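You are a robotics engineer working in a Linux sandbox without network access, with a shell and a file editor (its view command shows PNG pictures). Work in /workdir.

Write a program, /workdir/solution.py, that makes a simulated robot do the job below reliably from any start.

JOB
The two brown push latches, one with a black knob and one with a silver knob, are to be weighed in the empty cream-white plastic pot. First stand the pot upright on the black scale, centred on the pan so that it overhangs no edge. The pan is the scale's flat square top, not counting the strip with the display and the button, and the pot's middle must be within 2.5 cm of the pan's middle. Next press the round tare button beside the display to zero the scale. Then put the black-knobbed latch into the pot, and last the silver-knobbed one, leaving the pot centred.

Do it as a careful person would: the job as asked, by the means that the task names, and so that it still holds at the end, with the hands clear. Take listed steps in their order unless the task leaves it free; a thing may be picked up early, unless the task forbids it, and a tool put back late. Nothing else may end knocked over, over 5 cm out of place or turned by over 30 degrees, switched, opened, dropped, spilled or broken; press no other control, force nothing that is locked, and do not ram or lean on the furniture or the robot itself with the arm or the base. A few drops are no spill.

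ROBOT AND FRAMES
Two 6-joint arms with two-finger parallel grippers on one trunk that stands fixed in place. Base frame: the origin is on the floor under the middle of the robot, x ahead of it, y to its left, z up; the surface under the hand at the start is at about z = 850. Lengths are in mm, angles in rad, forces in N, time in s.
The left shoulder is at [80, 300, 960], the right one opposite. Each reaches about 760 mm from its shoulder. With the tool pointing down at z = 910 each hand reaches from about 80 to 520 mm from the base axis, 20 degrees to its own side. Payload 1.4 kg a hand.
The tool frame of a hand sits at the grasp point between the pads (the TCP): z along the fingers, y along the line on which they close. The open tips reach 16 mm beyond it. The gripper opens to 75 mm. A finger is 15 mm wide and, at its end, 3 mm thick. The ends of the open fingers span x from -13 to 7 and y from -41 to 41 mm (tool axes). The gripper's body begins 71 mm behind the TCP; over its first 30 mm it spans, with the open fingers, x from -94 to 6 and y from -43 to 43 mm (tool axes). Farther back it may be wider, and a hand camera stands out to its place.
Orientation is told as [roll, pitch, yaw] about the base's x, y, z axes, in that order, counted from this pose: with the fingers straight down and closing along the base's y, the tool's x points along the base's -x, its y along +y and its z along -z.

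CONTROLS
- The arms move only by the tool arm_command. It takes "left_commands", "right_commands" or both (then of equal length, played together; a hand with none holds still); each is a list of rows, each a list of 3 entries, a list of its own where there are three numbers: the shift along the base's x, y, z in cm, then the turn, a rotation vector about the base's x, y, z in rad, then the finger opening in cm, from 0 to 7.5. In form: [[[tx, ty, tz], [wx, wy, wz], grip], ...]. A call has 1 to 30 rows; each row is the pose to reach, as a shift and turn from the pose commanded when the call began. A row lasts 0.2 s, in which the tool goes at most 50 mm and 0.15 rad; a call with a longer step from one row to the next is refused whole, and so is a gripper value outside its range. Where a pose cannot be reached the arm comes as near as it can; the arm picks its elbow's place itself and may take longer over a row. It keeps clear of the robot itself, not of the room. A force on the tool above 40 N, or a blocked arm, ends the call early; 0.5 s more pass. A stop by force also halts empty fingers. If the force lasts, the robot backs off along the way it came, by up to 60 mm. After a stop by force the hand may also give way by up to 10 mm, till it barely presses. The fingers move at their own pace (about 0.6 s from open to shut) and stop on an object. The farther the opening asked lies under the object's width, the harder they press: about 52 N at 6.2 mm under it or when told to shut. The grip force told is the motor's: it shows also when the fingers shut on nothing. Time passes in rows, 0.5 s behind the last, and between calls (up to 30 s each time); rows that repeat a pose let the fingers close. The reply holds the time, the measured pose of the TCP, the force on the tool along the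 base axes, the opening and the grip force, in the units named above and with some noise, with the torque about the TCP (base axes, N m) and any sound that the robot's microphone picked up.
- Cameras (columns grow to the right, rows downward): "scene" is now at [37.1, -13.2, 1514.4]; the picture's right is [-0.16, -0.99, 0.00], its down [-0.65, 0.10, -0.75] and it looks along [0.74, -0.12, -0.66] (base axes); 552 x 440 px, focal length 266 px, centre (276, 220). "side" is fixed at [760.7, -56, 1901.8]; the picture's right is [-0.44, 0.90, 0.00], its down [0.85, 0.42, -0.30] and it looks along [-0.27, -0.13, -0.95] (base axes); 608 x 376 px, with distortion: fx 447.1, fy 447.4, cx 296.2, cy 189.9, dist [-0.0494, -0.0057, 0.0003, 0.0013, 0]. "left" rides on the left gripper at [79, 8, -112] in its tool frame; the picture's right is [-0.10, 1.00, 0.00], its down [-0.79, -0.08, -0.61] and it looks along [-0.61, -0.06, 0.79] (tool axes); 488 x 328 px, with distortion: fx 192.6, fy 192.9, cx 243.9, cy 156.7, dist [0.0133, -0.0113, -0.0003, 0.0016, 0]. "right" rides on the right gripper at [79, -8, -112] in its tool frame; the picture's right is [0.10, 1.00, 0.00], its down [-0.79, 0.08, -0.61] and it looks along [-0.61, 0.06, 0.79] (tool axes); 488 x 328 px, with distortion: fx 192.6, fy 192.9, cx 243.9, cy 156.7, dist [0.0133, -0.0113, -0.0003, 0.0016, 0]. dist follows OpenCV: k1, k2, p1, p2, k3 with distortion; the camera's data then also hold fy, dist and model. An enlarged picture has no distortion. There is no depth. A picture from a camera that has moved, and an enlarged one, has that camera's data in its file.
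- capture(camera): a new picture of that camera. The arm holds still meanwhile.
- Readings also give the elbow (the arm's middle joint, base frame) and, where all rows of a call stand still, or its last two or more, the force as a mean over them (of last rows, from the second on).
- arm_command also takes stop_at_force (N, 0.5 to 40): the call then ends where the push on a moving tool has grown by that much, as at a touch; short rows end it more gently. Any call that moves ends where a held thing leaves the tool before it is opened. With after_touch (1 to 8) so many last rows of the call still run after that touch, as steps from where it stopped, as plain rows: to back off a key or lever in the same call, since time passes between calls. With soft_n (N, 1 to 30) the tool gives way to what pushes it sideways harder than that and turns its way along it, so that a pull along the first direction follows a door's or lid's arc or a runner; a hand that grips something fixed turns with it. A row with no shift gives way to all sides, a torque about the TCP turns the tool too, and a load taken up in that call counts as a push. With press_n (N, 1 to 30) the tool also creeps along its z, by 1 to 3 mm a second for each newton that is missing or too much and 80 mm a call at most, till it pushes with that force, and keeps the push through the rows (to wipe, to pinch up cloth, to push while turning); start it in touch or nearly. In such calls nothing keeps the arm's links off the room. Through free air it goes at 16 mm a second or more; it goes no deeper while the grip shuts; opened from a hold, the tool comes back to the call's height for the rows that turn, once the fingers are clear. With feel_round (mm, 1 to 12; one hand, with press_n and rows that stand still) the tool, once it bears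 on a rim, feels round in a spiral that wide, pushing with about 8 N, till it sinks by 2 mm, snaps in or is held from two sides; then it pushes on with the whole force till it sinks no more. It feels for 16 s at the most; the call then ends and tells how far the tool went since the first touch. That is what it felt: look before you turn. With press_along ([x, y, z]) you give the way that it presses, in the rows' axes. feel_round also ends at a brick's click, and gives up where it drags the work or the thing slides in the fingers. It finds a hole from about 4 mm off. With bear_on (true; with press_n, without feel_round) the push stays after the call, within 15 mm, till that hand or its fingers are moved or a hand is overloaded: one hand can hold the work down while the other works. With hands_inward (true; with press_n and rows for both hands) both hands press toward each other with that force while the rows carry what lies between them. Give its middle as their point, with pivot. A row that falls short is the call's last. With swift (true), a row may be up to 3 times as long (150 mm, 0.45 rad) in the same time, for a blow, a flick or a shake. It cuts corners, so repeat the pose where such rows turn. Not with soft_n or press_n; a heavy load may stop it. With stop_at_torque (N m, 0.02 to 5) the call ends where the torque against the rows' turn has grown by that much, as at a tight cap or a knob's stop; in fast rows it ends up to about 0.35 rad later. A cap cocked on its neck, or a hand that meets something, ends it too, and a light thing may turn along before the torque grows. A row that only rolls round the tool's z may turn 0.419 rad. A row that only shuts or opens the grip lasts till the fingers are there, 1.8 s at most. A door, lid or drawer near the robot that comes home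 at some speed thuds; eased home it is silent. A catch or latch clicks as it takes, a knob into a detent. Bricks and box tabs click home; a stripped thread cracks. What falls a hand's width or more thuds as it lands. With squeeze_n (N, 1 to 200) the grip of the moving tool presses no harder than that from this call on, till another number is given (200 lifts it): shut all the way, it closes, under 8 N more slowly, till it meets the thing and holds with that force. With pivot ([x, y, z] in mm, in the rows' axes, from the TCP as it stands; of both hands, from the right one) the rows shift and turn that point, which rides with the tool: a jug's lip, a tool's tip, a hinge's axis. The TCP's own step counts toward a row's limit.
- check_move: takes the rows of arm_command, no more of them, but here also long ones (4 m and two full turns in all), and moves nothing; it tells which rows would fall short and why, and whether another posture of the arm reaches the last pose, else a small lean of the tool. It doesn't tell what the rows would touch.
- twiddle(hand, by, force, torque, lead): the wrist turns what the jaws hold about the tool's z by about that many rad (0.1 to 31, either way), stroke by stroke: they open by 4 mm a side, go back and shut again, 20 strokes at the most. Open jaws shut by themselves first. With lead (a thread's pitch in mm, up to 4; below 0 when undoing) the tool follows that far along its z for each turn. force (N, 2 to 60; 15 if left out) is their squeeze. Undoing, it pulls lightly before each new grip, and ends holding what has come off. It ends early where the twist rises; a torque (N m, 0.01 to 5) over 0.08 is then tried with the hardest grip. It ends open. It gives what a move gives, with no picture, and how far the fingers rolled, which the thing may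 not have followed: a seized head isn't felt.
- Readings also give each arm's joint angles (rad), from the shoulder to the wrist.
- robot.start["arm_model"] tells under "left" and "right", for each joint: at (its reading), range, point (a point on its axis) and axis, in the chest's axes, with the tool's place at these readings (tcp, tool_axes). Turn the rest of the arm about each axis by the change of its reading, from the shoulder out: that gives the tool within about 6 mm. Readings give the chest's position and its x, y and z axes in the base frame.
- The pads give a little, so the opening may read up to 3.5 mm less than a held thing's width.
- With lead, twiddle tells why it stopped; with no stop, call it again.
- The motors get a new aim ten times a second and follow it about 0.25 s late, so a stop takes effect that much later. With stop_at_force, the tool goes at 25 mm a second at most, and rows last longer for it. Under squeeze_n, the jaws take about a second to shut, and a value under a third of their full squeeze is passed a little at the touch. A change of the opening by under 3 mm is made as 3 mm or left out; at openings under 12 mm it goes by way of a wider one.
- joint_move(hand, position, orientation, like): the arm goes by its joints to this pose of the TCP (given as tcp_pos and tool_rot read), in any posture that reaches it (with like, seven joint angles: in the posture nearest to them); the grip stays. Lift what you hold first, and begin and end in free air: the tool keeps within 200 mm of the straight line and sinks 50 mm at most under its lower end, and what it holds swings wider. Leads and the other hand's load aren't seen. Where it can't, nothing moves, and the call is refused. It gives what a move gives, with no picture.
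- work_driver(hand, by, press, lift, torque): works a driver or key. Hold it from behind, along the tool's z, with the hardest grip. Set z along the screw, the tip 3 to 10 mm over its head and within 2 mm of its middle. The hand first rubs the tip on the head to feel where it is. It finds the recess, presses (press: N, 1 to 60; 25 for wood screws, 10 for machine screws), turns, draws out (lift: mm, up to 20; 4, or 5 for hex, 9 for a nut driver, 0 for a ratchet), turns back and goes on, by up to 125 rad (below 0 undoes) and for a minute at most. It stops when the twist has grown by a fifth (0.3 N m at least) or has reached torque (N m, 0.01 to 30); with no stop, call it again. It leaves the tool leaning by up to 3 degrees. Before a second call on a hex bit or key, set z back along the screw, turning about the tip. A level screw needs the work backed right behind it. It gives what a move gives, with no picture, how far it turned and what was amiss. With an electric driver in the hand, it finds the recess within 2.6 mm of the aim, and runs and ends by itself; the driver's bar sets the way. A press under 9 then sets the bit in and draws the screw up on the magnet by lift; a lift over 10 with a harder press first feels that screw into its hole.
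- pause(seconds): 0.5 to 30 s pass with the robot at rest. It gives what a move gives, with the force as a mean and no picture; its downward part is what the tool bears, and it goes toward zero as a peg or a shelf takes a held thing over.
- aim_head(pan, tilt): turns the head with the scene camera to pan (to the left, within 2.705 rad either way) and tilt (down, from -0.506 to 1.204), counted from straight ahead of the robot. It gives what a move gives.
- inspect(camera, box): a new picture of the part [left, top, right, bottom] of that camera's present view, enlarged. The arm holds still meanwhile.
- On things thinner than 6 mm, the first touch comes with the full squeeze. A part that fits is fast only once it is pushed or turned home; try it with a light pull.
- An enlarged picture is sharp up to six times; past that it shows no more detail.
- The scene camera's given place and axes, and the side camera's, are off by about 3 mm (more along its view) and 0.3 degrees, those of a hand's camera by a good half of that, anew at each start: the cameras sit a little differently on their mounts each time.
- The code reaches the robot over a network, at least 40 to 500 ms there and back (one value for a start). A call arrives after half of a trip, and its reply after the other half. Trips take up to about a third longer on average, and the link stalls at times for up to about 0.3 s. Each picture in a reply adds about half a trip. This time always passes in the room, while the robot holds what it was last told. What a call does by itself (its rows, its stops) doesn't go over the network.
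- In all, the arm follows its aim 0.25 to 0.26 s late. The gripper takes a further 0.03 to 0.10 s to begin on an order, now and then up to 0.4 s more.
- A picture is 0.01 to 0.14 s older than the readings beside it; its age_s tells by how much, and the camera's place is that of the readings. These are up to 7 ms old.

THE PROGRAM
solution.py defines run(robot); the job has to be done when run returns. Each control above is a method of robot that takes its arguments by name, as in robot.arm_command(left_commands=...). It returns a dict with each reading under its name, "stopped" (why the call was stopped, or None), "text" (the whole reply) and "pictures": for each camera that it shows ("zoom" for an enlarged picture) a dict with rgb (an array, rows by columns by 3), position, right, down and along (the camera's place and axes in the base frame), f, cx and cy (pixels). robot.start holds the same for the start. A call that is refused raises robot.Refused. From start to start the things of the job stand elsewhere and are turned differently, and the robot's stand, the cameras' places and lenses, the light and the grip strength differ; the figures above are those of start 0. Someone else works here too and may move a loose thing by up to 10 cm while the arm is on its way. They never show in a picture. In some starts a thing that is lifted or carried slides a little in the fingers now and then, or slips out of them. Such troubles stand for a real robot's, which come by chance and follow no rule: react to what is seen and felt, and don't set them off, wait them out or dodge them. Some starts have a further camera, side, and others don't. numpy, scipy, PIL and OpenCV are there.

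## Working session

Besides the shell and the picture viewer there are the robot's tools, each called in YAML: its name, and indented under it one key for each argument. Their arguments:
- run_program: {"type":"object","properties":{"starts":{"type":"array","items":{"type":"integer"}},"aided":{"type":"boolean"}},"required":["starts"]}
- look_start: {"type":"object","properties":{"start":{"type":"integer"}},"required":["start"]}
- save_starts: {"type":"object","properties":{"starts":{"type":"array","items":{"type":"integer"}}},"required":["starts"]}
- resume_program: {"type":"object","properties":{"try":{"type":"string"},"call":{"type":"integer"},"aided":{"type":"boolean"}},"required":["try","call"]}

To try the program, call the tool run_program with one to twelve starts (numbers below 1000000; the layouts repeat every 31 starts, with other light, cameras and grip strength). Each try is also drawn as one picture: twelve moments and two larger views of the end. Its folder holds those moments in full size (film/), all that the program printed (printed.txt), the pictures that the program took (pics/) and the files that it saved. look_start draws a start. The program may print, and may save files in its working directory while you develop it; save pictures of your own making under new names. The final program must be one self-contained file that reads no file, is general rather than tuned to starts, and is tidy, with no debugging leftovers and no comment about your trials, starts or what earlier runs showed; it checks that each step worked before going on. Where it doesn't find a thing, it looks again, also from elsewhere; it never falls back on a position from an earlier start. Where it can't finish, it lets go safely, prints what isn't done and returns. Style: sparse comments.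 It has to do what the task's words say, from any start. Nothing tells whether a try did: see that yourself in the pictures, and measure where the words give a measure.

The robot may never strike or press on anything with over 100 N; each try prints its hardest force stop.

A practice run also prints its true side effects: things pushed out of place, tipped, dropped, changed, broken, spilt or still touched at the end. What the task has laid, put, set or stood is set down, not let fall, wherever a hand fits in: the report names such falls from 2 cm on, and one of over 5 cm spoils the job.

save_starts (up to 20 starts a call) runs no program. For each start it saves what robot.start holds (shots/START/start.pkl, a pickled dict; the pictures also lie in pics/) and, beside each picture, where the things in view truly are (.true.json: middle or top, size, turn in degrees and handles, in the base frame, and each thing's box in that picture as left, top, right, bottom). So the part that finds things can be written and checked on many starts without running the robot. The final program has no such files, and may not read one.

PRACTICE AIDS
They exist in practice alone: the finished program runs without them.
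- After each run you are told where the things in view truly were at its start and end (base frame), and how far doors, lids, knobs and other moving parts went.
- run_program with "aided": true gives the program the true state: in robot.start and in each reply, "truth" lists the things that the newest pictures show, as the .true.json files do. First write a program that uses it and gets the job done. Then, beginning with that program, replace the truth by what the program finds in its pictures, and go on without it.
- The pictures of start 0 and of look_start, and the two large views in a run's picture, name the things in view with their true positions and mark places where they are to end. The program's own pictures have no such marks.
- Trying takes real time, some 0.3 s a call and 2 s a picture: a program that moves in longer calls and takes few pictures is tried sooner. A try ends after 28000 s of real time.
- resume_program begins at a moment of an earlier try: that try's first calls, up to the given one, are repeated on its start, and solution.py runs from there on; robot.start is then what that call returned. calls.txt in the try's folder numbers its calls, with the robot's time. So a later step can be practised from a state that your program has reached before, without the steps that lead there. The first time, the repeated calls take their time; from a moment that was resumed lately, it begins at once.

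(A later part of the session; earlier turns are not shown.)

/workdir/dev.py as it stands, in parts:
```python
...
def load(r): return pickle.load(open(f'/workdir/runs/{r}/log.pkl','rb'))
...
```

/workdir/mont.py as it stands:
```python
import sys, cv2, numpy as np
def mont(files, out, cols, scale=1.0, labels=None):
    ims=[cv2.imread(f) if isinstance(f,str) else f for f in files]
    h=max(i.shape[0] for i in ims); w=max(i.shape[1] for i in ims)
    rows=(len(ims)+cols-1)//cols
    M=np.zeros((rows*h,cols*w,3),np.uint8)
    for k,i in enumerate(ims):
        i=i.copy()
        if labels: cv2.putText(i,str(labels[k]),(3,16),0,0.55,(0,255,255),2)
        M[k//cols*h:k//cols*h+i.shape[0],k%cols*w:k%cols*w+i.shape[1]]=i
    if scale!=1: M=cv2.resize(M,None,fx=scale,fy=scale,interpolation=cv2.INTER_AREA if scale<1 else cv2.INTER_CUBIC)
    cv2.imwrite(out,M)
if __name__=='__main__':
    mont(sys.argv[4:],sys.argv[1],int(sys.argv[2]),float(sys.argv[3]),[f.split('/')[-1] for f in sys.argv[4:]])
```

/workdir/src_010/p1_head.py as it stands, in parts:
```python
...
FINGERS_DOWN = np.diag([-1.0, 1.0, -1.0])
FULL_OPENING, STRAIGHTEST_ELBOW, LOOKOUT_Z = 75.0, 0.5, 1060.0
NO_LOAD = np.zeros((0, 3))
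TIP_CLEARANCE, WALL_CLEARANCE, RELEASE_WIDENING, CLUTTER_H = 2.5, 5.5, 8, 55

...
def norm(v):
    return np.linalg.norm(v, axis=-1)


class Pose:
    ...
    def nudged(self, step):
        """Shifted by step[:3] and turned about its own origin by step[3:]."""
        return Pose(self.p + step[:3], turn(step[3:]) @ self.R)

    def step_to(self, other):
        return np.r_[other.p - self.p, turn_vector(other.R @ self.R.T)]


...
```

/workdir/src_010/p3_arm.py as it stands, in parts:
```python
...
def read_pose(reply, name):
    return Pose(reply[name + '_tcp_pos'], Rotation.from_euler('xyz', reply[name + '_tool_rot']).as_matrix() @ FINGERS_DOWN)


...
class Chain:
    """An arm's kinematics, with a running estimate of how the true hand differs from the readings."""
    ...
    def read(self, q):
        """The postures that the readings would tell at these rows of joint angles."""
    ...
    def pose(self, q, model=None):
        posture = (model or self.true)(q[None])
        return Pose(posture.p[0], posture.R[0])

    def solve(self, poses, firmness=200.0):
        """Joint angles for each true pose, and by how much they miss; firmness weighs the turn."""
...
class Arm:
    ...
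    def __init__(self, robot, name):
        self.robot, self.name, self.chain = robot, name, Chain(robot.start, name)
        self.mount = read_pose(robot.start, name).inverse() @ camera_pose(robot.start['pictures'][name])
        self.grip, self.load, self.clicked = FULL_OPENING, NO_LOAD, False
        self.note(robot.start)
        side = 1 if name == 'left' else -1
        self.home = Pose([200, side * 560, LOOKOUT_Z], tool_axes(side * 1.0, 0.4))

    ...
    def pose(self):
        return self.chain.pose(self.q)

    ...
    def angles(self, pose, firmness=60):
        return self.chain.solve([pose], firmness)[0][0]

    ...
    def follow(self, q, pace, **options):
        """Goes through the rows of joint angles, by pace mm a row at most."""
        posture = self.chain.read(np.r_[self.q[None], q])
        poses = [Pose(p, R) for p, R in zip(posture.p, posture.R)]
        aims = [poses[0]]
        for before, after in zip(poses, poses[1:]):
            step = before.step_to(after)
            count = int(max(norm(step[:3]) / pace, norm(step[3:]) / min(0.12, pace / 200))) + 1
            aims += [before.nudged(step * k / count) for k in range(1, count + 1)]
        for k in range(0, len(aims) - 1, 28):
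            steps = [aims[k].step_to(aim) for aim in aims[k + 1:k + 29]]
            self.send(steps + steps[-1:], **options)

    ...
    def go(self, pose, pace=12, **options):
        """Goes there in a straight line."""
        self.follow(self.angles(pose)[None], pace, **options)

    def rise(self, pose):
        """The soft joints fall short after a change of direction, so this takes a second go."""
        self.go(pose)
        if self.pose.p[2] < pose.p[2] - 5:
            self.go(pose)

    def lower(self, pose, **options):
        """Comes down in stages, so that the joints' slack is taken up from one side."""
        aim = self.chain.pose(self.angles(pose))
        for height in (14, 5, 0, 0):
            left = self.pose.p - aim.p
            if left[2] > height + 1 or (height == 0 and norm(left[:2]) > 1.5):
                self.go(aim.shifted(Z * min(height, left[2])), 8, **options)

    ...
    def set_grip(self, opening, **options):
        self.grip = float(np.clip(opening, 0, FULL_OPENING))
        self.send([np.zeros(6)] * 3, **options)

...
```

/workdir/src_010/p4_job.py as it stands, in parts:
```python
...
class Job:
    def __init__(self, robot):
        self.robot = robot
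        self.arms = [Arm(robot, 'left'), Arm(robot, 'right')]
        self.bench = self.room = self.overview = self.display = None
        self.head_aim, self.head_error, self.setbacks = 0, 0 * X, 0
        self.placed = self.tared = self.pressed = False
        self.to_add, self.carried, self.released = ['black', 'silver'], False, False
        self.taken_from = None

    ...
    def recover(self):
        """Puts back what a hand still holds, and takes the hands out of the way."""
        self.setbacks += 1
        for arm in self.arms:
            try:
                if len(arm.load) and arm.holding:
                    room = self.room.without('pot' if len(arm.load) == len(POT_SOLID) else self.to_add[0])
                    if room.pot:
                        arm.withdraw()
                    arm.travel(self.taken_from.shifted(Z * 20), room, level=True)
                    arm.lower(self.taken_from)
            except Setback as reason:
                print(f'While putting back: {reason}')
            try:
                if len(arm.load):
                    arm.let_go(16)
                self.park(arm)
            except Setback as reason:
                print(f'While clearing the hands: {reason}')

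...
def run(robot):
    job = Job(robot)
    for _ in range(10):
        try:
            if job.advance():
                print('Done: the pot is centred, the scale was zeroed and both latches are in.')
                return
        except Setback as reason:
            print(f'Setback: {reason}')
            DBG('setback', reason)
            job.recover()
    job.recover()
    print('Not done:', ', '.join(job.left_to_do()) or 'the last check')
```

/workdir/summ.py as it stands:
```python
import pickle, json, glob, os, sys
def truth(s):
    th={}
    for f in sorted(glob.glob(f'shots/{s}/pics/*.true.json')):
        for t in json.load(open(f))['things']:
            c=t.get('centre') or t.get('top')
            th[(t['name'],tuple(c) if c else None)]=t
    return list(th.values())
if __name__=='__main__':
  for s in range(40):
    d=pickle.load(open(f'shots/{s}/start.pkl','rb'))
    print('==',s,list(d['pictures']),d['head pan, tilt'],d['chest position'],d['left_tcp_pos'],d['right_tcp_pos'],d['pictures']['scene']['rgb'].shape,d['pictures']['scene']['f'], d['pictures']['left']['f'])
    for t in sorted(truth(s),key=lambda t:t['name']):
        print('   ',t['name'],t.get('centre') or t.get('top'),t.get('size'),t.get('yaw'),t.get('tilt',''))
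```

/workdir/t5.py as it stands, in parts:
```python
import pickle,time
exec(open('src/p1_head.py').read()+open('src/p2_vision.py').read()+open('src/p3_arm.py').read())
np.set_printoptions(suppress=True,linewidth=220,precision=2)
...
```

```bash
cd /workdir && cat > bl.py <<'E'
from dev import *
np.set_printoptions(precision=1)
def ik(ch,pose,q):
    for _ in range(20):
        po=ch.read(q[None]); m=Pose(po.p[0],po.R[0]).step_to(pose)
        if norm(m[:3])<1e-3 and norm(m[3:])<1e-6: break
        w=np.r_[1,1,1,200,200,200]; J=po.jacobian[0]*w[:,None]
        q=q+np.linalg.solve(J.T@J+1e-2*np.eye(6),J.T@(m*w))
    return q
def extract(r):
    st,L=load(r); out={}
    for h in('left','right'):
        ch=Chain(st,h); q=np.array(st[h+'_joint angles'])[ch.used]; cmd=Pose([400,300 if h=='left' else -300,890],FINGERS_DOWN); qc=ik(ch,cmd,q); rows=[]
        for k,(n,kw,o) in enumerate(L):
            if n=='arm_command' and h+'_commands' in kw:
                path=[qc]
                for row in kw[h+'_commands']:
                    p=cmd.nudged(np.r_[np.array(row[0])*10,row[1]]); path.append(ik(ch,p,path[-1]))
                cmd=p; qc=path[-1]; qm=np.array(o[h+'_joint angles'])[ch.used]
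                rows.append((k+1,np.array(path),qm,bool(o['stopped']),o))
                if o['stopped']: cmd=read_pose(o,h); qc=ik(ch,cmd,qm)
        out[h]=(ch,rows)
    return out
if __name__=='__main__':
    D=extract(sys.argv[1]); ch,rows=D[sys.argv[2]]
    for k,path,qm,s,o in rows[:int(sys.argv[3])]:
        print(k,'dq',np.round((path[-1]-path[0])*1000).astype(int),'e',np.round((qm-path[-1])*1000).astype(int),'q',np.round(qm,2).tolist(),'S' if s else '')
E
python bl.py 010_start29 right 85
```

```text
3 dq [   0  -26 -443  456    0    0] e [ -3 -14  50 -33  -7  -3] q [-0.0, 0.43, 1.2, 1.49, 1.56, -0.0] 
4 dq [-1072  -506   385  -268   -22   -67] e [ -2  -6  37 -23  -3  -6] q [-1.08, -0.06, 1.58, 1.24, 1.55, -0.07] 
59 dq [1580  686 -915  280   24   69] e [  3 -51 106 -62  -9  -2] q [0.51, 0.58, 0.73, 1.48, 1.56, 0.0] 
61 dq [ 234 -245  384  -22  -16  -54] e [  0  -3  36 -30  -3   2] q [0.74, 0.38, 1.04, 1.49, 1.56, -0.05] 
63 dq [-243  467 -110 -813  -10    1] e [  6 -31  59 -26  -2   0] q [0.5, 0.82, 0.96, 0.68, 1.55, -0.05] 
65 dq [ -9  40  -8 -35  -2   3] e [  8 -33  60 -31   0  -3] q [0.5, 0.86, 0.95, 0.64, 1.54, -0.05] 
66 dq [ -2   1  37 -32  -1   3] e [  3 -18  44 -29  -5  -7] q [0.49, 0.87, 0.97, 0.61, 1.54, -0.05] 
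67 dq [  5 -14  34 -21   5   3] e [  2  -7  22 -17  -8  -4] q [0.49, 0.87, 0.98, 0.6, 1.54, -0.04] 
68 dq [  1 -11  20 -11   3  -3] e [  1   4  32 -23 -11  -1] q [0.49, 0.87, 1.01, 0.58, 1.54, -0.04] 
70 dq [  5  -7  26 -33   3  -2] e [ -2   9  17 -11 -14   1] q [0.5, 0.87, 1.02, 0.56, 1.54, -0.04] 
71 dq [  3  -3  30 -30   3  -2] e [ -2  12  11  -9 -10   3] q [0.5, 0.87, 1.05, 0.53, 1.55, -0.04] 
72 dq [  0   3  35 -37  -4  -2] e [  0   8   9 -13  -6   1] q [0.5, 0.87, 1.08, 0.49, 1.55, -0.05] 
73 dq [  -3   -5 -144  160   -4    2] e [  1   7  43 -34  -4  -1] q [0.5, 0.86, 0.97, 0.63, 1.55, -0.05] 
74 dq [ -1  -1 -31  19  -2   2] e [  2   7  34 -25  -2  -3] q [0.5, 0.86, 0.93, 0.66, 1.55, -0.05] 
75 dq [   0  311 -928  583    0    0] e [   2 -241  488 -268   -3   -3] q [0.5, 0.92, 0.46, 1.0, 1.55, -0.05] 
76 dq [-1578    75 -1037  1332   -23   -65] e [   -8 -1275  2639 -1365    -8    -9] q [-1.09, -0.04, 1.57, 1.24, 1.52, -0.12] 
87 dq [1550 -191  807 -549   26   65] e [   2 -530 1093 -568   -7   -3] q [0.47, 0.52, 0.83, 1.48, 1.54, -0.05] 
89 dq [  153   394  -137   -37   239 -1699] e [   1 -633 1303 -664   -7   10] q [0.62, 0.81, 0.91, 1.35, 1.78, -1.74] 
90 dq [  11   27   -8   -3   16 -122] e [   4 -647 1327 -685   -2   10] q [0.64, 0.82, 0.92, 1.33, 1.8, -1.86] 
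92 dq [  -7  134 -133    8   -5  -32] e [   8 -776 1582 -816    2   11] q [0.63, 0.83, 1.04, 1.2, 1.8, -1.89] 
94 dq [ -7  57 -32 -16  -5  15] e [   8 -800 1647 -846    7   -2] q [0.63, 0.86, 1.08, 1.16, 1.8, -1.88] 
95 dq [  0  24 -26  -8  -5  12] e [   8 -818 1676 -859   12   -2] q [0.63, 0.87, 1.08, 1.14, 1.8, -1.87] 
96 dq [  0  31 -35   6  -5   0] e [   7 -849 1740 -888   11    2] q [0.63, 0.87, 1.11, 1.11, 1.8, -1.87] 
98 dq [0 0 0 0 0 0] e [   7 -851 1746 -888   13    5] q [0.63, 0.86, 1.11, 1.11, 1.8, -1.87] 
99 dq [  0 -86  72  13   0  -1] e [   7 -768 1633 -839    8    5] q [0.63, 0.86, 1.07, 1.18, 1.8, -1.87] 
100 dq [  0 -45  35 -10   5  -1] e [   7 -729 1559 -800    5    6] q [0.63, 0.86, 1.03, 1.2, 1.8, -1.87] 
102 dq [   6 -691  785 -393   20  138] e [  2 -51 161 -82  -5  13] q [0.63, 0.84, 0.42, 1.53, 1.81, -1.72] 
103 dq [  -213   6480 -12551   5054   -645   1521] e [    1 -6331 12676 -6332    -2    -9] q [0.41, 1.04, 0.39, 0.33, 1.17, -0.22] 
104 dq [-276478    2435  -29801  -44962 -291311   47230] e [276467  -8750  42468  38558 291265 -47130] q [0.4, 1.06, 0.38, 0.26, 1.12, -0.11] 
105 dq [ -6297 -83974 149083 -68186  -4122   3122] e [ 282749   75242 -106488  106651  295312  -50263] q [0.39, 1.08, 0.5, 0.17, 1.05, -0.12] 
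107 dq [ 1  3 15 -8  4 -9] e [ 282746   75239 -106490  106648  295308  -50264] q [0.38, 1.08, 0.52, 0.16, 1.05, -0.13] 
108 dq [ 2  1 30 -7 -3 -6] e [ 282744   75273 -106548  106676  295308  -50266] q [0.38, 1.11, 0.49, 0.18, 1.04, -0.14] 
109 dq [   2   58 -114   54   -1    1] e [ 282745   75213 -106411  106608  295309  -50267] q [0.39, 1.11, 0.51, 0.16, 1.04, -0.14] 
111 dq [  9 103 -81 -31   8   3] e [ 282741   75129 -106261  106543  295304  -50269] q [0.39, 1.13, 0.58, 0.07, 1.05, -0.14] 
112 dq [  14  -37  196 -175   21    9] e [ 282743   75266 -106522  106664  295302  -50270] q [0.41, 1.23, 0.52, 0.01, 1.07, -0.13] 
113 dq [ -3 -24  57 -20  -4  -2] e [ 282744   75318 -106636  106719  295306  -50269] q [0.4, 1.26, 0.46, 0.05, 1.07, -0.13] 
114 dq [ -2 -26  78 -41  -6  -3] e [ 282744   75353 -106698  106746  295306  -50267] q [0.4, 1.27, 0.48, 0.04, 1.06, -0.13] 
115 dq [  0 -40  81 -42  -1  -2] e [ 282745   75377 -106740  106755  295307  -50265] q [0.4, 1.25, 0.52, 0.0, 1.06, -0.13] 
117 dq [0 0 0 0 0 0] e [ 282745   75369 -106721  106734  295307  -50265] q [0.4, 1.24, 0.53, -0.02, 1.06, -0.13] 
118 dq [ -19 -107  -86  213  -18   -6] e [ 282746   75355 -106663  106724  295308  -50266] q [0.39, 1.12, 0.51, 0.18, 1.04, -0.14] 
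119 dq [   5   18 -152   53   34   30] e [ 282743   75292 -106561  106670  295296  -50274] q [0.39, 1.08, 0.46, 0.18, 1.07, -0.12] 
120 dq [-1396    10 -1189  2176   443    19] e [ 282741   74207 -104344  105533  295298  -50273] q [-1.01, 0.0, 1.48, 1.22, 1.51, -0.1] 
121 dq [-59  -2 -41  83  17  -2] e [ 282737   74162 -104249  105482  295294  -50271] q [-1.07, -0.04, 1.54, 1.25, 1.52, -0.1] 
131 dq [1105 -192  896 -654   26   57] e [ 282739   74971 -105938  106355  295296  -50275] q [0.04, 0.57, 0.74, 1.47, 1.55, -0.05] 
133 dq [ -36  269  238 -866 -165 -185] e [ 282747   75193 -106410  106612  295309  -50262] q [0.01, 1.06, 0.51, 0.86, 1.4, -0.22] 
135 dq [  -6  235 -322   80  -14  -11] e [ 282743   74949 -105878  106338  295311  -50264] q [-0.0, 1.05, 0.72, 0.67, 1.39, -0.23] 
137 dq [  -5   74 -136   55  -30  -34] e [ 282743   74828 -105583  106182  295304  -50263] q [-0.01, 1.01, 0.88, 0.57, 1.35, -0.26] 
138 dq [  0  14 -17 -14   8  -1] e [ 282747   74812 -105564  106175  295303  -50264] q [-0.0, 1.0, 0.88, 0.55, 1.36, -0.27] 
139 dq [ -4  14 -16   6   1   1] e [ 282746   74790 -105523  106151  295303  -50268] q [-0.01, 1.0, 0.91, 0.53, 1.36, -0.27] 
141 dq [  6 -17  43 -27  19  25] e [ 282745   74807 -105571  106179  295300  -50274] q [-0.0, 1.0, 0.9, 0.53, 1.37, -0.25] 
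142 dq [  1 -13  40 -24   3   5] e [ 282743   74830 -105665  106219  295300  -50278] q [-0.0, 1.01, 0.85, 0.55, 1.38, -0.25] 
143 dq [0 0 0 0 0 0] e [ 282741   74839 -105670  106217  295298  -50271] q [-0.0, 1.02, 0.84, 0.55, 1.38, -0.24] 
144 dq [0 0 0 0 0 0] e [ 282741   74837 -105668  106216  295298  -50272] q [-0.0, 1.01, 0.84, 0.55, 1.38, -0.24] 
145 dq [   1 -480  541 -163    3   15] e [ 282743   75252 -106491  106640  295301  -50270] q [-0.0, 0.95, 0.56, 0.81, 1.38, -0.23] 
146 dq [   -1  1233 -2551  1303    -3    -2] e [ 282744   74040 -104044  105387  295303  -50268] q [-0.0, 0.97, 0.46, 0.86, 1.38, -0.23] 
147 dq [-1062 -1092  1240   320   145   127] e [ 282739   74117 -104155  105433  295295  -50280] q [-1.07, -0.04, 1.59, 1.22, 1.52, -0.11] 
157 dq [1111 -243  950 -674   33   70] e [ 282743   74993 -105984  106383  295302  -50269] q [0.04, 0.59, 0.71, 1.5, 1.56, -0.03] 
159 dq [ -43  294  196 -849 -193 -230] e [ 282750   75163 -106322  106556  295316  -50261] q [0.01, 1.05, 0.57, 0.82, 1.38, -0.25] 
161 dq [  -9  168 -222   51  -31  -24] e [ 282746   74994 -105990  106391  295307  -50263] q [-0.0, 1.05, 0.68, 0.71, 1.34, -0.28] 
163 dq [   3  117 -176   62   19   13] e [ 282745   74861 -105659  106229  295300  -50273] q [-0.0, 1.03, 0.83, 0.61, 1.35, -0.28] 
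164 dq [  1  38 -66  -8   7  10] e [ 282743   74786 -105517  106152  295296  -50273] q [-0.0, 1.0, 0.91, 0.52, 1.35, -0.26] 
166 dq [ 10 -43  99 -49  14  11] e [ 282737   74852 -105716  106240  295295  -50271] q [0.0, 1.02, 0.81, 0.56, 1.37, -0.25] 
167 dq [ 7 33 -4 15  0 -1] e [ 282739   74850 -105705  106236  295302  -50271] q [0.01, 1.05, 0.82, 0.57, 1.37, -0.25] 
168 dq [0 0 0 0 0 0] e [ 282740   74850 -105701  106235  295300  -50269] q [0.01, 1.05, 0.82, 0.57, 1.37, -0.25] 
169 dq [ -1 -97  99  -3   0  -1] e [ 282740   74950 -105877  106330  295300  -50268] q [0.01, 1.06, 0.74, 0.66, 1.37, -0.25] 
170 dq [  0 -24  19 -15   0  -1] e [ 282741   74972 -105904  106349  295302  -50267] q [0.01, 1.05, 0.74, 0.67, 1.37, -0.25] 
172 dq [ 353 -162  183 -683 -292  116] e [ 282741   75182 -106330  106574  295308  -50273] q [0.36, 1.1, 0.49, 0.21, 1.09, -0.14] 
173 dq [    25 -19055  38108 -19101    -21      9] e [ 282741   94241 -144488  125656  295312  -50272] q [0.39, 1.1, 0.44, 0.19, 1.07, -0.13] 
174 dq [  1  56 -43  27 -21 -10] e [ 282742   94178 -144340  125576  295310  -50267] q [0.39, 1.1, 0.55, 0.14, 1.05, -0.14] 
176 dq [  3  45 -52   2   6  -5] e [ 282741   94166 -144333  125567  295307  -50263] q [0.39, 1.13, 0.5, 0.13, 1.05, -0.14] 
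177 dq [  1 -43 125 -68   4  -4] e [ 282740   94204 -144388  125599  295303  -50263] q [0.39, 1.13, 0.57, 0.09, 1.05, -0.14] 
179 dq [  1 -57 125 -83   3   1] e [ 282742   94245 -144438  125637  295305  -50264] q [0.4, 1.11, 0.65, 0.05, 1.05, -0.14] 
180 dq [  0 -18  70 -81   1   1] e [ 282742   94250 -144459  125645  295304  -50269] q [0.4, 1.1, 0.7, -0.02, 1.05, -0.14] 
181 dq [  3  12  23 -27   3   6] e [ 282740   94238 -144459  125633  295305  -50271] q [0.4, 1.1, 0.72, -0.06, 1.06, -0.14] 
182 dq [  1  15  30 -21  -1   2] e [ 282742   94225 -144461  125637  295305  -50268] q [0.4, 1.1, 0.75, -0.08, 1.06, -0.14] 
183 dq [ -1  18  12 -19  -1  -3] e [ 282743   94219 -144459  125645  295306  -50267] q [0.4, 1.11, 0.76, -0.09, 1.06, -0.14] 
184 dq [-1  7 -5 -7 -1 -1] e [ 282744   94223 -144457  125638  295307  -50264] q [0.4, 1.12, 0.76, -0.1, 1.06, -0.14] 
186 dq [0 0 0 0 0 0] e [ 282744   94224 -144457  125637  295307  -50264] q [0.4, 1.12, 0.76, -0.11, 1.06, -0.14] 
187 dq [  -6  -16 -161  179   -6   -4] e [ 282746   94237 -144445  125622  295311  -50260] q [0.4, 1.12, 0.61, 0.06, 1.06, -0.14] 
188 dq [   7   31 -254  131   40   33] e [ 282743   94171 -144305  125552  295300  -50275] q [0.4, 1.08, 0.5, 0.12, 1.09, -0.12] 
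189 dq [-1354 -1127  1121   980   408     7] e [ 282737   94242 -144482  125640  295295  -50271] q [-0.96, 0.03, 1.44, 1.19, 1.49, -0.11] 
190 dq [-112  -88   82   87   34    1] e [ 282734   94248 -144482  125631  295291  -50275] q [-1.08, -0.05, 1.52, 1.26, 1.52, -0.11] 
```

```bash
cd /workdir && cat > bl2.py <<'E'
from bl import *
def extract2(r):
    st,L=load(r); out=[]
    for h in('left','right'):
        ch=Chain(st,h); q=np.array(st[h+'_joint angles'])[ch.used]; seq=[]
        for k,(n,kw,o) in enumerate(L):
            if n=='arm_command' and h+'_commands' in kw:
                base=ch.pose(q,ch.read); path=[q]
                for row in kw[h+'_commands']:
                    path.append(ik(ch,base.nudged(np.r_[np.array(row[0])*10,row[1]]),path[-1]))
                qm=np.array(o[h+'_joint angles'])[ch.used]
                seq.append((k+1,np.array(path),qm,bool(o['stopped']),o['text'],kw)); q=qm
        out.append((r,h,ch,seq))
    return out
if __name__=='__main__':
    S=[s for d in sorted(glob.glob('runs/010_*')) for s in extract2(d.split('/')[-1])]
    pickle.dump([(r,h,seq) for r,h,ch,seq in S],open('/tmp/seqs.pkl','wb'))
    r,h,ch,seq=[s for s in S if s[0]=='010_start29' and s[1]=='right'][0]
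    for k,path,qm,s,t,kw in seq[:60]:
        print(k,'dq',np.round((path[-1]-path[0])*1000).astype(int),'e',np.round((qm-path[-1])*1000).astype(int),'q3 %.2f'%qm[2], 'short' if 'short' in t or 'reach' in t else '')
E
python bl2.py
```

```text
3 dq [   0  -39 -425  451    0    0] e [-1  4  1 -2  0  2] q3 1.20 
4 dq [-1081  -502   374  -260   -26   -74] e [ 9  4 -2  3  8  4] q3 1.58 
59 dq [1584  668 -875  259   25   73] e [  1 -27  30 -18  -7   0] q3 0.73 
61 dq [ 236 -218  331    5  -16  -52] e [ -4  21 -17   4   7   3] q3 1.04 
63 dq [-242  481 -139 -798  -10    1] e [  4 -43  52 -10   1  -3] q3 0.96 
65 dq [ -9  40  -6 -36  -2   3] e [ 2 -2 -1 -4  1 -3] q3 0.95 
66 dq [ -2   2  35 -31  -1   3] e [ -5  14 -14   1  -5  -3] q3 0.97 
67 dq [  5 -13  32 -20   5   3] e [ -1  11 -20  11  -3   3] q3 0.98 
68 dq [  1 -11  20 -11   3  -3] e [-1 11 10 -6 -3  3] q3 1.01 
70 dq [  5  -6  24 -33   3  -2] e [ -3   4 -13  12  -3   2] q3 1.02 
71 dq [  3  -2  28 -29   3  -2] e [ 0  2 -4  1  4  2] q3 1.05 
72 dq [  0   4  33 -36  -4  -2] e [ 2 -5  0 -6  4 -2] q3 1.08 
73 dq [  -3   -9 -137  157   -4    2] e [  1   3  27 -17   2  -2] q3 0.97 
74 dq [ -1  -3 -27  17  -2   2] e [  1   2 -13  11   2  -2] q3 0.93 
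75 dq [   0   66 -432  333    1    0] e [  0  -3 -41   7  -1   0] q3 0.46 
76 dq [-1580  -977  1104   245   -25   -66] e [-8 18 10 -9 -3 -5] q3 1.57 
87 dq [1555  566 -759  260   28   68] e [  5 -12  20 -12  -1   3] q3 0.83 
89 dq [  154   298    72  -136   243 -1695] e [-2 -7  0  3 -4  9] q3 0.91 
90 dq [  11   21    5   -9   17 -121] e [  3  -7  11 -16   4  -1] q3 0.92 
92 dq [  -8    8  127 -126   -5  -32] e [ 5 -3 -4  3  5  1] q3 1.04 
94 dq [ -7  26  32 -49  -5  15] e [  0   7   0   3   5 -12] q3 1.08 
95 dq [  0  -1  25 -35  -5  12] e [  0   7 -22  14   5   0] q3 1.08 
96 dq [  0  -3  35 -31  -5   0] e [ 0  3 -7  7 -1  4] q3 1.11 
98 dq [0 0 0 0 0 0] e [ 0 -2  6  0  2  3] q3 1.11 
99 dq [  0 -16 -72  87   0  -1] e [  0  14  31 -24  -5   1] q3 1.07 
100 dq [  0 -14 -31  24   5  -1] e [ 0  7 -7  4 -3  1] q3 1.03 
102 dq [   5  -56 -535  293   18  138] e [ -4  44 -78  33  -8   7] q3 0.42 
103 dq [ -221   170    78 -1298  -673  1513] e [   7   29 -114  102   31  -14] q3 0.39 
104 dq [-17   9   9 -90 -51 106] e [  4   8 -18  17   7   3] q3 0.38 
105 dq [-16  22 123 -79 -74 -21] e [  1  -4   4 -13  -1  10] q3 0.50 
107 dq [ 1 13 -4  1  4 -9] e [ -3 -13  17 -12  -4   0] q3 0.52 
108 dq [  2  24 -17  17  -3  -6] e [ -2  11 -11   4   0  -2] q3 0.49 
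109 dq [  2 -19  44 -26  -1   1] e [  0  17 -20  12   1  -1] q3 0.51 
111 dq [  9  45  38 -93   8   3] e [ -4 -26  30  -3  -5  -2] q3 0.58 
112 dq [ 14  99 -81 -34  21   9] e [  2   1  17 -20  -2  -2] q3 0.52 
113 dq [ -3  12 -17  18  -4  -2] e [  1  16 -41  17   4   2] q3 0.46 
114 dq [ -2 -13  53 -29  -6  -3] e [  0  23 -37  15   1   2] q3 0.47 
115 dq [  0 -25  50 -26  -1  -2] e [  2   9 -10  -7   1   2] q3 0.52 
117 dq [0 0 0 0 0 0] e [  0  -8  19 -21   0   0] q3 0.53 
118 dq [ -19 -144  -12  176  -18   -6] e [  1  23 -16  26   2  -1] q3 0.51 
119 dq [  5 -54  -6 -21  33  31] e [ -3   9 -44  21 -12  -9] q3 0.46 
120 dq [-1404 -1094  1067  1024   440    12] e [  6  19 -39  15   5   8] q3 1.48 
121 dq [-59 -42  41  40  17  -2] e [-4 -5 13 -9 -4  2] q3 1.54 
131 dq [1101  652 -846  243   25   53] e [  6 -35  53 -23   3  -1] q3 0.74 
133 dq [ -35  475 -169 -662 -168 -182] e [  7  16 -65  53  16  11] q3 0.51 
135 dq [  -6  -42  246 -211  -14  -12] e [ -3  33 -36  17   2  -2] q3 0.72 
137 dq [ -5 -56 131 -82 -29 -34] e [  0   9  28 -19  -8   1] q3 0.88 
138 dq [  0  -3  16 -31   8  -1] e [  4   1 -15  10  -1  -1] q3 0.88 
139 dq [ -4  -1  15 -10   1   1] e [ 0 -7 10 -7 -1 -5] q3 0.91 
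141 dq [  5  24 -41  16  18  25] e [ -1 -24  36 -15  -2  -5] q3 0.90 
142 dq [  1  24 -36  15   2   5] e [ -1 -14 -17   1   1  -4] q3 0.85 
143 dq [0 0 0 0 0 0] e [-2  9 -5 -2 -2  7] q3 0.84 
144 dq [0 0 0 0 0 0] e [ 0 -2  2 -1  0 -1] q3 0.84 
145 dq [   1  -48 -345  291    3   15] e [  1 -17  62 -30   3   2] q3 0.56 
146 dq [ -1  17 -62  30  -3  -2] e [  1   4 -41  19   3   2] q3 0.46 
147 dq [-1073 -1034  1111   391   143   116] e [  6  19  17 -24  -6  -1] q3 1.59 
157 dq [1107  651 -893  274   32   66] e [  7 -18  15   1   7  15] q3 0.71 
159 dq [ -43  468 -151 -675 -195 -229] e [ 8 -4  9  0 17  7] q3 0.57 
161 dq [ -10  -13  151 -141  -31  -24] e [ -4  12 -41  26  -9  -2] q3 0.68 
163 dq [   3  -48  163 -112   19   13] e [ -1  32  -9  12  -7 -10] q3 0.83 
```

```bash
cd /workdir && cat > bl3.py <<'E'
from bl import *
def jac(ch,q): return ch.read(q[None])
data=[]
for d in sorted(glob.glob('runs/010_*')):
    st,L=load(d.split('/')[-1])
    for h in('left','right'):
        ch=Chain(st,h); q=np.array(st[h+'_joint angles'])[ch.used]; seq=[]
        for k,(n,kw,o) in enumerate(L):
            if n=='arm_command' and h+'_commands' in kw:
                qm=np.array(o[h+'_joint angles'])[ch.used]
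                seq.append((k+1,q,np.array([np.r_[np.array(r[0])*10,r[1]] for r in kw[h+'_commands']]),qm,bool(o['stopped']),kw[h+'_commands'][0][2]*10,o[h+'_opening'])); q=qm
        if len(seq)>8: data.append((d,h,ch,seq))
# integrate the commanded pose from a guessed start, keep going while the elbow stays bent
for d,h,ch,seq in data[:int(sys.argv[1])]:
    print(d,h)
    cmd=Pose([400,300 if h=='left' else -300,float(sys.argv[2])],FINGERS_DOWN); qc=ik(ch,cmd,seq[0][1]); print('start e',np.round((seq[0][1]-qc)*1000))
    for k,q,steps,qm,s,g,op in seq[:40]:
        path=[qc]
        for s_ in steps: path.append(ik(ch,cmd.nudged(s_),path[-1]))
        cmd=cmd.nudged(steps[-1]); qc=path[-1]
        if s or np.array(path)[:,2].min()<0.3: break
        print(k,'dq',np.round((path[-1]-path[0])*1000).astype(int),'e',np.round((qm-qc)*1000).astype(int),'q3 %.2f'%qm[2],'xyz',ch.pose(qm,ch.read).p-cmd.p)
E
python bl3.py 2 900 | head -70
```

```text
runs/010_start20 left
start e [   6. -329.  488. -174.    7.   -2.]
1 dq [   0    7 -482  475    0    0] e [  10 -396  576 -184    7   -1] q3 1.67 xyz [-91.7  -1.2 -17.1]
2 dq [-839 -303  166 -256   55  160] e [-245 -219  309  -74  -86 -232] q3 1.56 xyz [-91.8  -1.6 -18.8]
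20 dq [ 947  506 -783  402  -72 -193] e [  32 -553  867 -329   13   24] q3 1.34 xyz [-91.5   0.9 -12.8]
22 dq [-179 -353  579 -239    6   99] e [ -15 -399  515 -122    5  -35] q3 1.57 xyz [-91.9  -0.2 -14.5]
24 dq [ 176  -24  427 -952  -68  -71] e [  33 -364  452 -107   35   20] q3 1.93 xyz [-92.1   1.2  -8.7]
26 dq [   3    7  126 -130   -9  -17] e [  35 -354  450 -117   36   23] q3 2.05 xyz [-92.4   0.8  -9.4]
28 dq [ -1   4  48 -49  -2  -7] e [  37 -345  444 -121   40   27] q3 2.10 xyz [-91.4   0.1  -9.5]
29 dq [ -2   2  33 -35  -4  -4] e [  35 -342  441 -117   38   27] q3 2.13 xyz [-92.    0.6  -9.6]
30 dq [  1   4  16 -24   1   0] e [  38 -337  441 -121   38   24] q3 2.14 xyz [-91.9  -0.6 -10.1]
32 dq [0 0 0 0 0 0] e [  36 -336  448 -133   38   18] q3 2.15 xyz [-91.3   0.4 -11.5]
33 dq [   0  -20 -119  138    0    1] e [  37 -338  469 -121   38   19] q3 2.05 xyz [-95.1   0.9 -23.5]
34 dq [  0 -10 -16  -6  -1   0] e [  39 -338  464 -107   41   19] q3 2.03 xyz [-95.9   0.4 -24.7]
36 dq [ 143  208 -298   97  -45  -37] e [  67 -368  556 -206   65   45] q3 1.82 xyz [-94.4   1.7 -15.8]
37 dq [ 118  389 -644  302  -61  -67] e [  75 -481  844 -382   65   56] q3 1.47 xyz [-93.1   3.2 -13.3]
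runs/010_start20 right
start e [  2.   0.  57. -62.   7.  -6.]
3 dq [   0   -3 -472  465    0    0] e [  2 -35 112 -81   7  -5] q3 1.21 xyz [ -3.2  -0.6 -15.3]
4 dq [-1078  -503   389  -270   -37   -64] e [ -2 -18  83 -63  12  -4] q3 1.57 xyz [ -2.4  -1.4 -15.8]
59 dq [1610  628 -840  310   23   61] e [   6  -86  198 -123    4   -2] q3 0.85 xyz [ -3.2   0.1 -12.4]
61 dq [ 240 -319  489  -88    8  -25] e [  7 -25 103 -74   8   1] q3 1.24 xyz [ -1.    0.5 -16.9]
63 dq [-247  286  152 -728   -9    1] e [ 10 -25  71 -63  15   3] q3 1.36 xyz [-3.3  0.8 -7.1]
65 dq [ -4  38  17 -36  -3  -1] e [  9 -19  71 -64  14  -3] q3 1.38 xyz [-3.3  0.3 -9.3]
66 dq [  1   0  28 -32   1   6] e [  8 -18  55 -53  13  -3] q3 1.39 xyz [-2.1  0.7 -5.3]
67 dq [  1   3  30 -29   1   0] e [  8 -17  62 -60  12  -3] q3 1.43 xyz [-2.7  0.2 -7.4]
69 dq [  2   7  23 -31  -1   3] e [  7 -15  56 -58  13  -6] q3 1.44 xyz [-1.5  0.1 -6.5]
70 dq [  1   3  19 -19  -1   3] e [  6 -15  65 -63  14  -8] q3 1.47 xyz [-2.4 -1.3 -8.8]
71 dq [ 1  3 -4 -3 -1  3] e [  7 -19  68 -61  15 -10] q3 1.47 xyz [-3.9 -1.8 -8.7]
72 dq [ -1  10  17 -30  -1   2] e [  6 -21  52 -51  14  -8] q3 1.47 xyz [-1.4 -0.8 -2.8]
73 dq [   1  -25 -103  138    1   -3] e [  5   4  74 -66  14  -7] q3 1.39 xyz [ -3.8  -2.5 -20.9]
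74 dq [  1 -25 -23  16   0  -1] e [  4   6  82 -70   7  -7] q3 1.37 xyz [ -4.5  -2.1 -24.3]
75 dq [  -1   65 -453  390    0   -3] e [   4  -61  145 -101    8   -6] q3 0.98 xyz [ -3.   -1.4 -10.1]
76 dq [-1601  -667   668   151   -16   -61] e [ -1 -19  84 -70  10  -3] q3 1.59 xyz [ -1.2  -2.  -15.7]
87 dq [1458  103 -148  182   20   51] e [  3 -49 116 -78   1  -8] q3 1.48 xyz [ -4.1  -1.3 -15.3]
89 dq [  283   293   279  -341   433 -1451] e [ -2 -14  58 -62 -13  -6] q3 1.70 xyz [ -2.1  -0.3 -10.8]
90 dq [  20   20   21  -25   30 -105] e [  2 -11  55 -63 -10   0] q3 1.71 xyz [ -2.3   0.5 -10.9]
92 dq [   0  -26 -261  287    0    1] e [ -1  -9  93 -74 -10  -9] q3 1.49 xyz [ -3.5  -1.6 -21.5]
93 dq [  2 -11 -27  10   0   8] e [ -1 -14 100 -77 -11 -15] q3 1.47 xyz [ -3.5  -1.4 -21.6]
94 dq [-1251  -264    54   -45  -326  1093] e [  2 -22  92 -71  15 -17] q3 1.52 xyz [ -1.8  -1.7 -16. ]
95 dq [-497 -109   29  -23 -132  421] e [ -3 -15  83 -60   7 -20] q3 1.54 xyz [ -2.4  -1.5 -16.3]
106 dq [1294    0    4  129    2   44] e [  2 -29  91 -67  -3 -11] q3 1.55 xyz [ -1.    0.1 -14.8]
108 dq [  302   228   385  -422   421 -1565] e [  1  -8  56 -60 -10  -1] q3 1.90 xyz [ -3.   -0.  -12.3]
109 dq [  21   16   28  -30   29 -112] e [ -2 -10  53 -62 -15   1] q3 1.92 xyz [ -2.5   0.2 -11.2]
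111 dq [  -2   73   76 -128   10  -19] e [  1  -2  51 -67 -12  -5] q3 2.00 xyz [ -2.4   0.6 -12.2]
113 dq [ -4  19  20 -36  -3  11] e [  5  -1  48 -66  -9 -11] q3 2.01 xyz [ -2.1   1.9 -11.1]
114 dq [ -4  18  20 -36  -3   6] e [  3   1  41 -61  -7 -15] q3 2.03 xyz [ -1.3   1.6 -10. ]
115 dq [  1   9  15 -25  -2   4] e [  3   6  41 -61  -4 -18] q3 2.04 xyz [ -1.3   1.2 -11.1]
117 dq [0 0 0 0 0 0] e [  3   7  41 -64  -3 -12] q3 2.04 xyz [ -1.    1.2 -11.2]
118 dq [  0 -44 -52  96   0  -1] e [  3  23  60 -71  -3 -13] q3 2.01 xyz [ -5.   -1.5 -20.7]
119 dq [  0 -17 -18   7   0   1] e [  1  18  66 -69  -3 -13] q3 2.00 xyz [ -6.1  -2.6 -21.1]
121 dq [   2  -73 -237  307   -1   -1] e [  1   5  78 -66  -4 -14] q3 1.77 xyz [ -3.9  -1.4 -21.7]
```

```bash
cd /workdir && cat > bl4.py <<'E'
from bl import *
S=pickle.load(open('/tmp/seqs.pkl','rb'))
CH={}
for r,h,seq in S:
    CH[r,h]=Chain(load(r)[0],h)
def sim(b,seq,soft=1.0):
    lead=np.zeros(6); res=[]
    for k,path,qm,s,t,kw in seq:
        old=lead.copy()
        for d in np.diff(path,axis=0): lead=np.clip(lead+d*soft,-b,b)
        pred=path[-1]-(lead-old)
        res.append(qm-pred)
    return np.array(res)
def sel(r,h,seq):
    ch=CH[r,h]; m=[]
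    for k,path,qm,s,t,kw in seq:
        rows=kw[h+'_commands']; d=norm(np.array(rows[-1][0]))*10
        m.append(0.1<d<70 and not s and path[:,2].min()>0.55)
    return np.array(m)
use=[(r,h,seq,sel(r,h,seq)) for r,h,seq in S if len(seq)>8]
J={(r,h):CH[r,h].read(np.array([s[2] for s in seq])).jacobian for r,h,seq,m in use}
def cart(b,soft=1.0,only=None):
    return np.concatenate([np.einsum('nij,nj->ni',J[r,h],sim(b,seq,soft))[m] for r,h,seq,m in use if only in(None,r)])
def joint(b,soft=1.0,only=None):
    return np.concatenate([sim(b,seq,soft)[m] for r,h,seq,m in use if only in(None,r)])
W=np.r_[1,1,1,150,150,150]
print('none',np.sqrt((cart(np.zeros(6))**2).mean(0))*W/np.r_[1,1,1,1,1,1],len(cart(np.zeros(6))), 'joint',1000*np.sqrt((joint(np.zeros(6))**2).mean(0)))
f=least_squares(lambda x:(cart(np.abs(x[:6])/1000,x[6])*W).ravel(),[4,10,6,5,4,4,1],loss='soft_l1',f_scale=2)
b=np.abs(f.x[:6])/1000; print(f.x); c=cart(b,f.x[6]); print('fit',np.sqrt((c**2).mean(0))*W,'joint',1000*np.sqrt((joint(b,f.x[6])**2).mean(0)))
print('z pct',np.percentile(np.abs(cart(np.zeros(6))[:,2]),[50,80,95,100]),np.percentile(np.abs(c[:,2]),[50,80,95,100]))
for r in sorted({r for r,*_ in use}):
    f=least_squares(lambda x:(cart(np.abs(x[:6])/1000,1,r)*W).ravel(),[4,10,6,5,4,4],loss='soft_l1',f_scale=2); print(r,f.x,np.sqrt((cart(np.abs(f.x)/1000,1,r)**2).mean(0))*W)
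E
python bl4.py
```

```text
none [1.4 1.  6.1 0.8 1.7 0.5] 298 joint [ 1.8 10.2 11.8  9.4  3.7  3. ]
[ 2.9 12.8  7.2  5.   6.2  3.5  0.9]
fit [1.1 0.9 3.3 0.5 1.  0.4] joint [1.8 4.9 9.6 8.  3.  2.2]
z pct [ 2.1  6.  13.7 23.1] [ 1.5  3.5  7.  13.2]
010_start20 [ 2.3 11.7  6.1  2.8  4.3  6.8] [0.9 0.7 2.7 0.5 0.8 0.4]
010_start28 [ 3.  16.2  5.3  2.5  6.8  4.2] [0.9 0.9 3.7 0.7 1.  0.4]
010_start29 [ 3.4 18.6  6.2  7.7  6.4  3.4] [1.6 1.2 4.4 0.5 1.2 0.4]
010_start4 [ 5.1 10.   7.9  5.9  3.5  3.4] [0.9 0.9 2.6 0.5 0.9 0.4]
010_start6 [ 0.3 13.4  7.1  6.6  5.1  2.6] [0.9 0.7 2.8 0.5 0.9 0.3]
010_start7 [ 3.5 12.7  9.3  5.   6.7  3.4] [1.1 0.7 2.4 0.3 0.9 0.4]
```

```bash
cd /workdir && cat > bl5.py <<'E'
from bl import *
S=pickle.load(open('/tmp/seqs.pkl','rb'))
CH={(r,h):Chain(load(r)[0],h) for r,h,seq in S}
use=[]
for r,h,seq in S:
    if len(seq)<9: continue
    ch=CH[r,h]
    m=np.array([0.1<norm(np.array(kw[h+'_commands'][-1][0]))*10<70 and not s and path[:,2].min()>0.55 for k,path,qm,s,t,kw in seq])
    po=ch.read(np.array([s[2] for s in seq])); use.append((r,seq,m,po.jacobian,np.abs(po.jacobian[:,2,:])))
def cart(x,only=None):
    out=[]
    for r,seq,m,J,lev in use:
        if only not in(None,r): continue
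        lead=np.zeros(6); res=[]
        for (k,path,qm,s,t,kw),l in zip(seq,lev):
            b=np.abs(x[:6]+np.r_[0,x[6:9],0,0]*l/400)/1000; old=lead.copy()
            for d in np.diff(path,axis=0): lead=np.clip(lead+d,-b,b)
            res.append(qm-path[-1]+(lead-old))
        out.append(np.einsum('nij,nj->ni',J,np.array(res))[m])
    return np.concatenate(out)
W=np.r_[1,1,1,150,150,150]
f=least_squares(lambda x:(cart(x)*W).ravel(),[3,10,6,5,5,3,2,0.5,0.5],loss='soft_l1',f_scale=2); c=cart(f.x)
print(f.x,np.sqrt((c**2).mean(0))*W,np.percentile(np.abs(c[:,2]),[50,80,95,100]))
for x in ([3,13,7,5,6,3.5,0,0,0],[3,11,6,4,5,3,0,0,0],[3,4,7,5,6,3.5,9,0,0]):
    c=cart(np.array(x,float)); print(x,np.sqrt((c**2).mean(0))*W,np.percentile(np.abs(c[:,2]),[50,80,95,100]))
E
python bl5.py
```

```text
[  2.6   4.7  17.7   7.5   6.4   3.7   6.5 -10.3  -5.4] [1.1 0.9 3.2 0.5 1.  0.4] [ 1.5  3.5  7.2 13.3]
[3, 13, 7, 5, 6, 3.5, 0, 0, 0] [1.1 0.9 3.3 0.5 1.  0.4] [ 1.5  3.6  7.3 13.3]
[3, 11, 6, 4, 5, 3, 0, 0, 0] [1.1 0.9 3.5 0.5 1.1 0.4] [ 1.5  3.7  7.5 14.7]
[3, 4, 7, 5, 6, 3.5, 9, 0, 0] [1.1 0.9 3.3 0.5 1.  0.4] [ 1.6  3.8  7.2 13.3]
```

```bash
cd /workdir && python - <<'E'
import re
def sub(f,a,b):
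    s=open(f).read(); assert s.count(a)==1,(f,a,s.count(a)); open(f,'w').write(s.replace(a,b))
A='src/p3_arm.py'; J='src/p4_job.py'; H='src/p1_head.py'
sub(H,"NO_LOAD = np.zeros((0, 3))\n","JOINT_SLACK = np.array([3, 12, 7, 5, 6, 3.5]) / 1000\nNO_LOAD = np.zeros((0, 3))\n")
sub(A,"self.grip, self.load, self.clicked = FULL_OPENING, NO_LOAD, False","self.grip, self.load, self.lead, self.clicked = FULL_OPENING, NO_LOAD, np.zeros(6), False")
sub(A,'''        """Goes through the rows of joint angles, by pace mm a row at most."""
        posture = self.chain.read(np.r_[self.q[None], q])
''','''        """Goes through the rows of joint angles, by pace mm a row at most, leading each joint by its slack."""
        q, leads = np.r_[self.q[None], q], [self.lead]
        for step in np.diff(q, axis=0):
            self.lead = np.where(np.abs(step) > 0.002, np.sign(step) * JOINT_SLACK, self.lead)
            leads.append(self.lead)
        posture = self.chain.read(q + leads)
''')
sub(A,'''        """The soft joints fall short after a change of direction, so this takes a second go."""
''','''        """The soft joints may fall short, so this takes a second go if need be."""
''')
sub(A,'''        """Comes down in stages, so that the joints' slack is taken up from one side."""
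        aim = self.chain.pose(self.angles(pose))
        for height in (14, 5, 0, 0):
            left = self.pose.p - aim.p
            if left[2] > height + 1 or (height == 0 and norm(left[:2]) > 1.5):
''','''        """Comes down in stages, each of which corrects the one before."""
        aim = self.chain.pose(self.angles(pose))
        for height, above, aside in ((14, 3, 9), (5, 2, 5), (0, 1, 1.5), (0, 1.5, 2), (0, 3, 3), (0, 4, 4)):
            left = self.pose.p - aim.p
            if left[2] > height + above or norm(left[:2]) > aside:
''')
sub(J,'''                if len(arm.load) and arm.holding:
''','''                if len(arm.load):
                    arm.set_grip(0)
                if len(arm.load) and arm.holding:
''')
sub(J,"self.placed = self.tared = self.pressed = False","self.placed = self.tared = self.pressed = self.clicked = False")
sub(J,"for _ in range(10):\n        try:","for _ in range(14):\n        try:")
E
python build.py
```

```text
1408 lines
```

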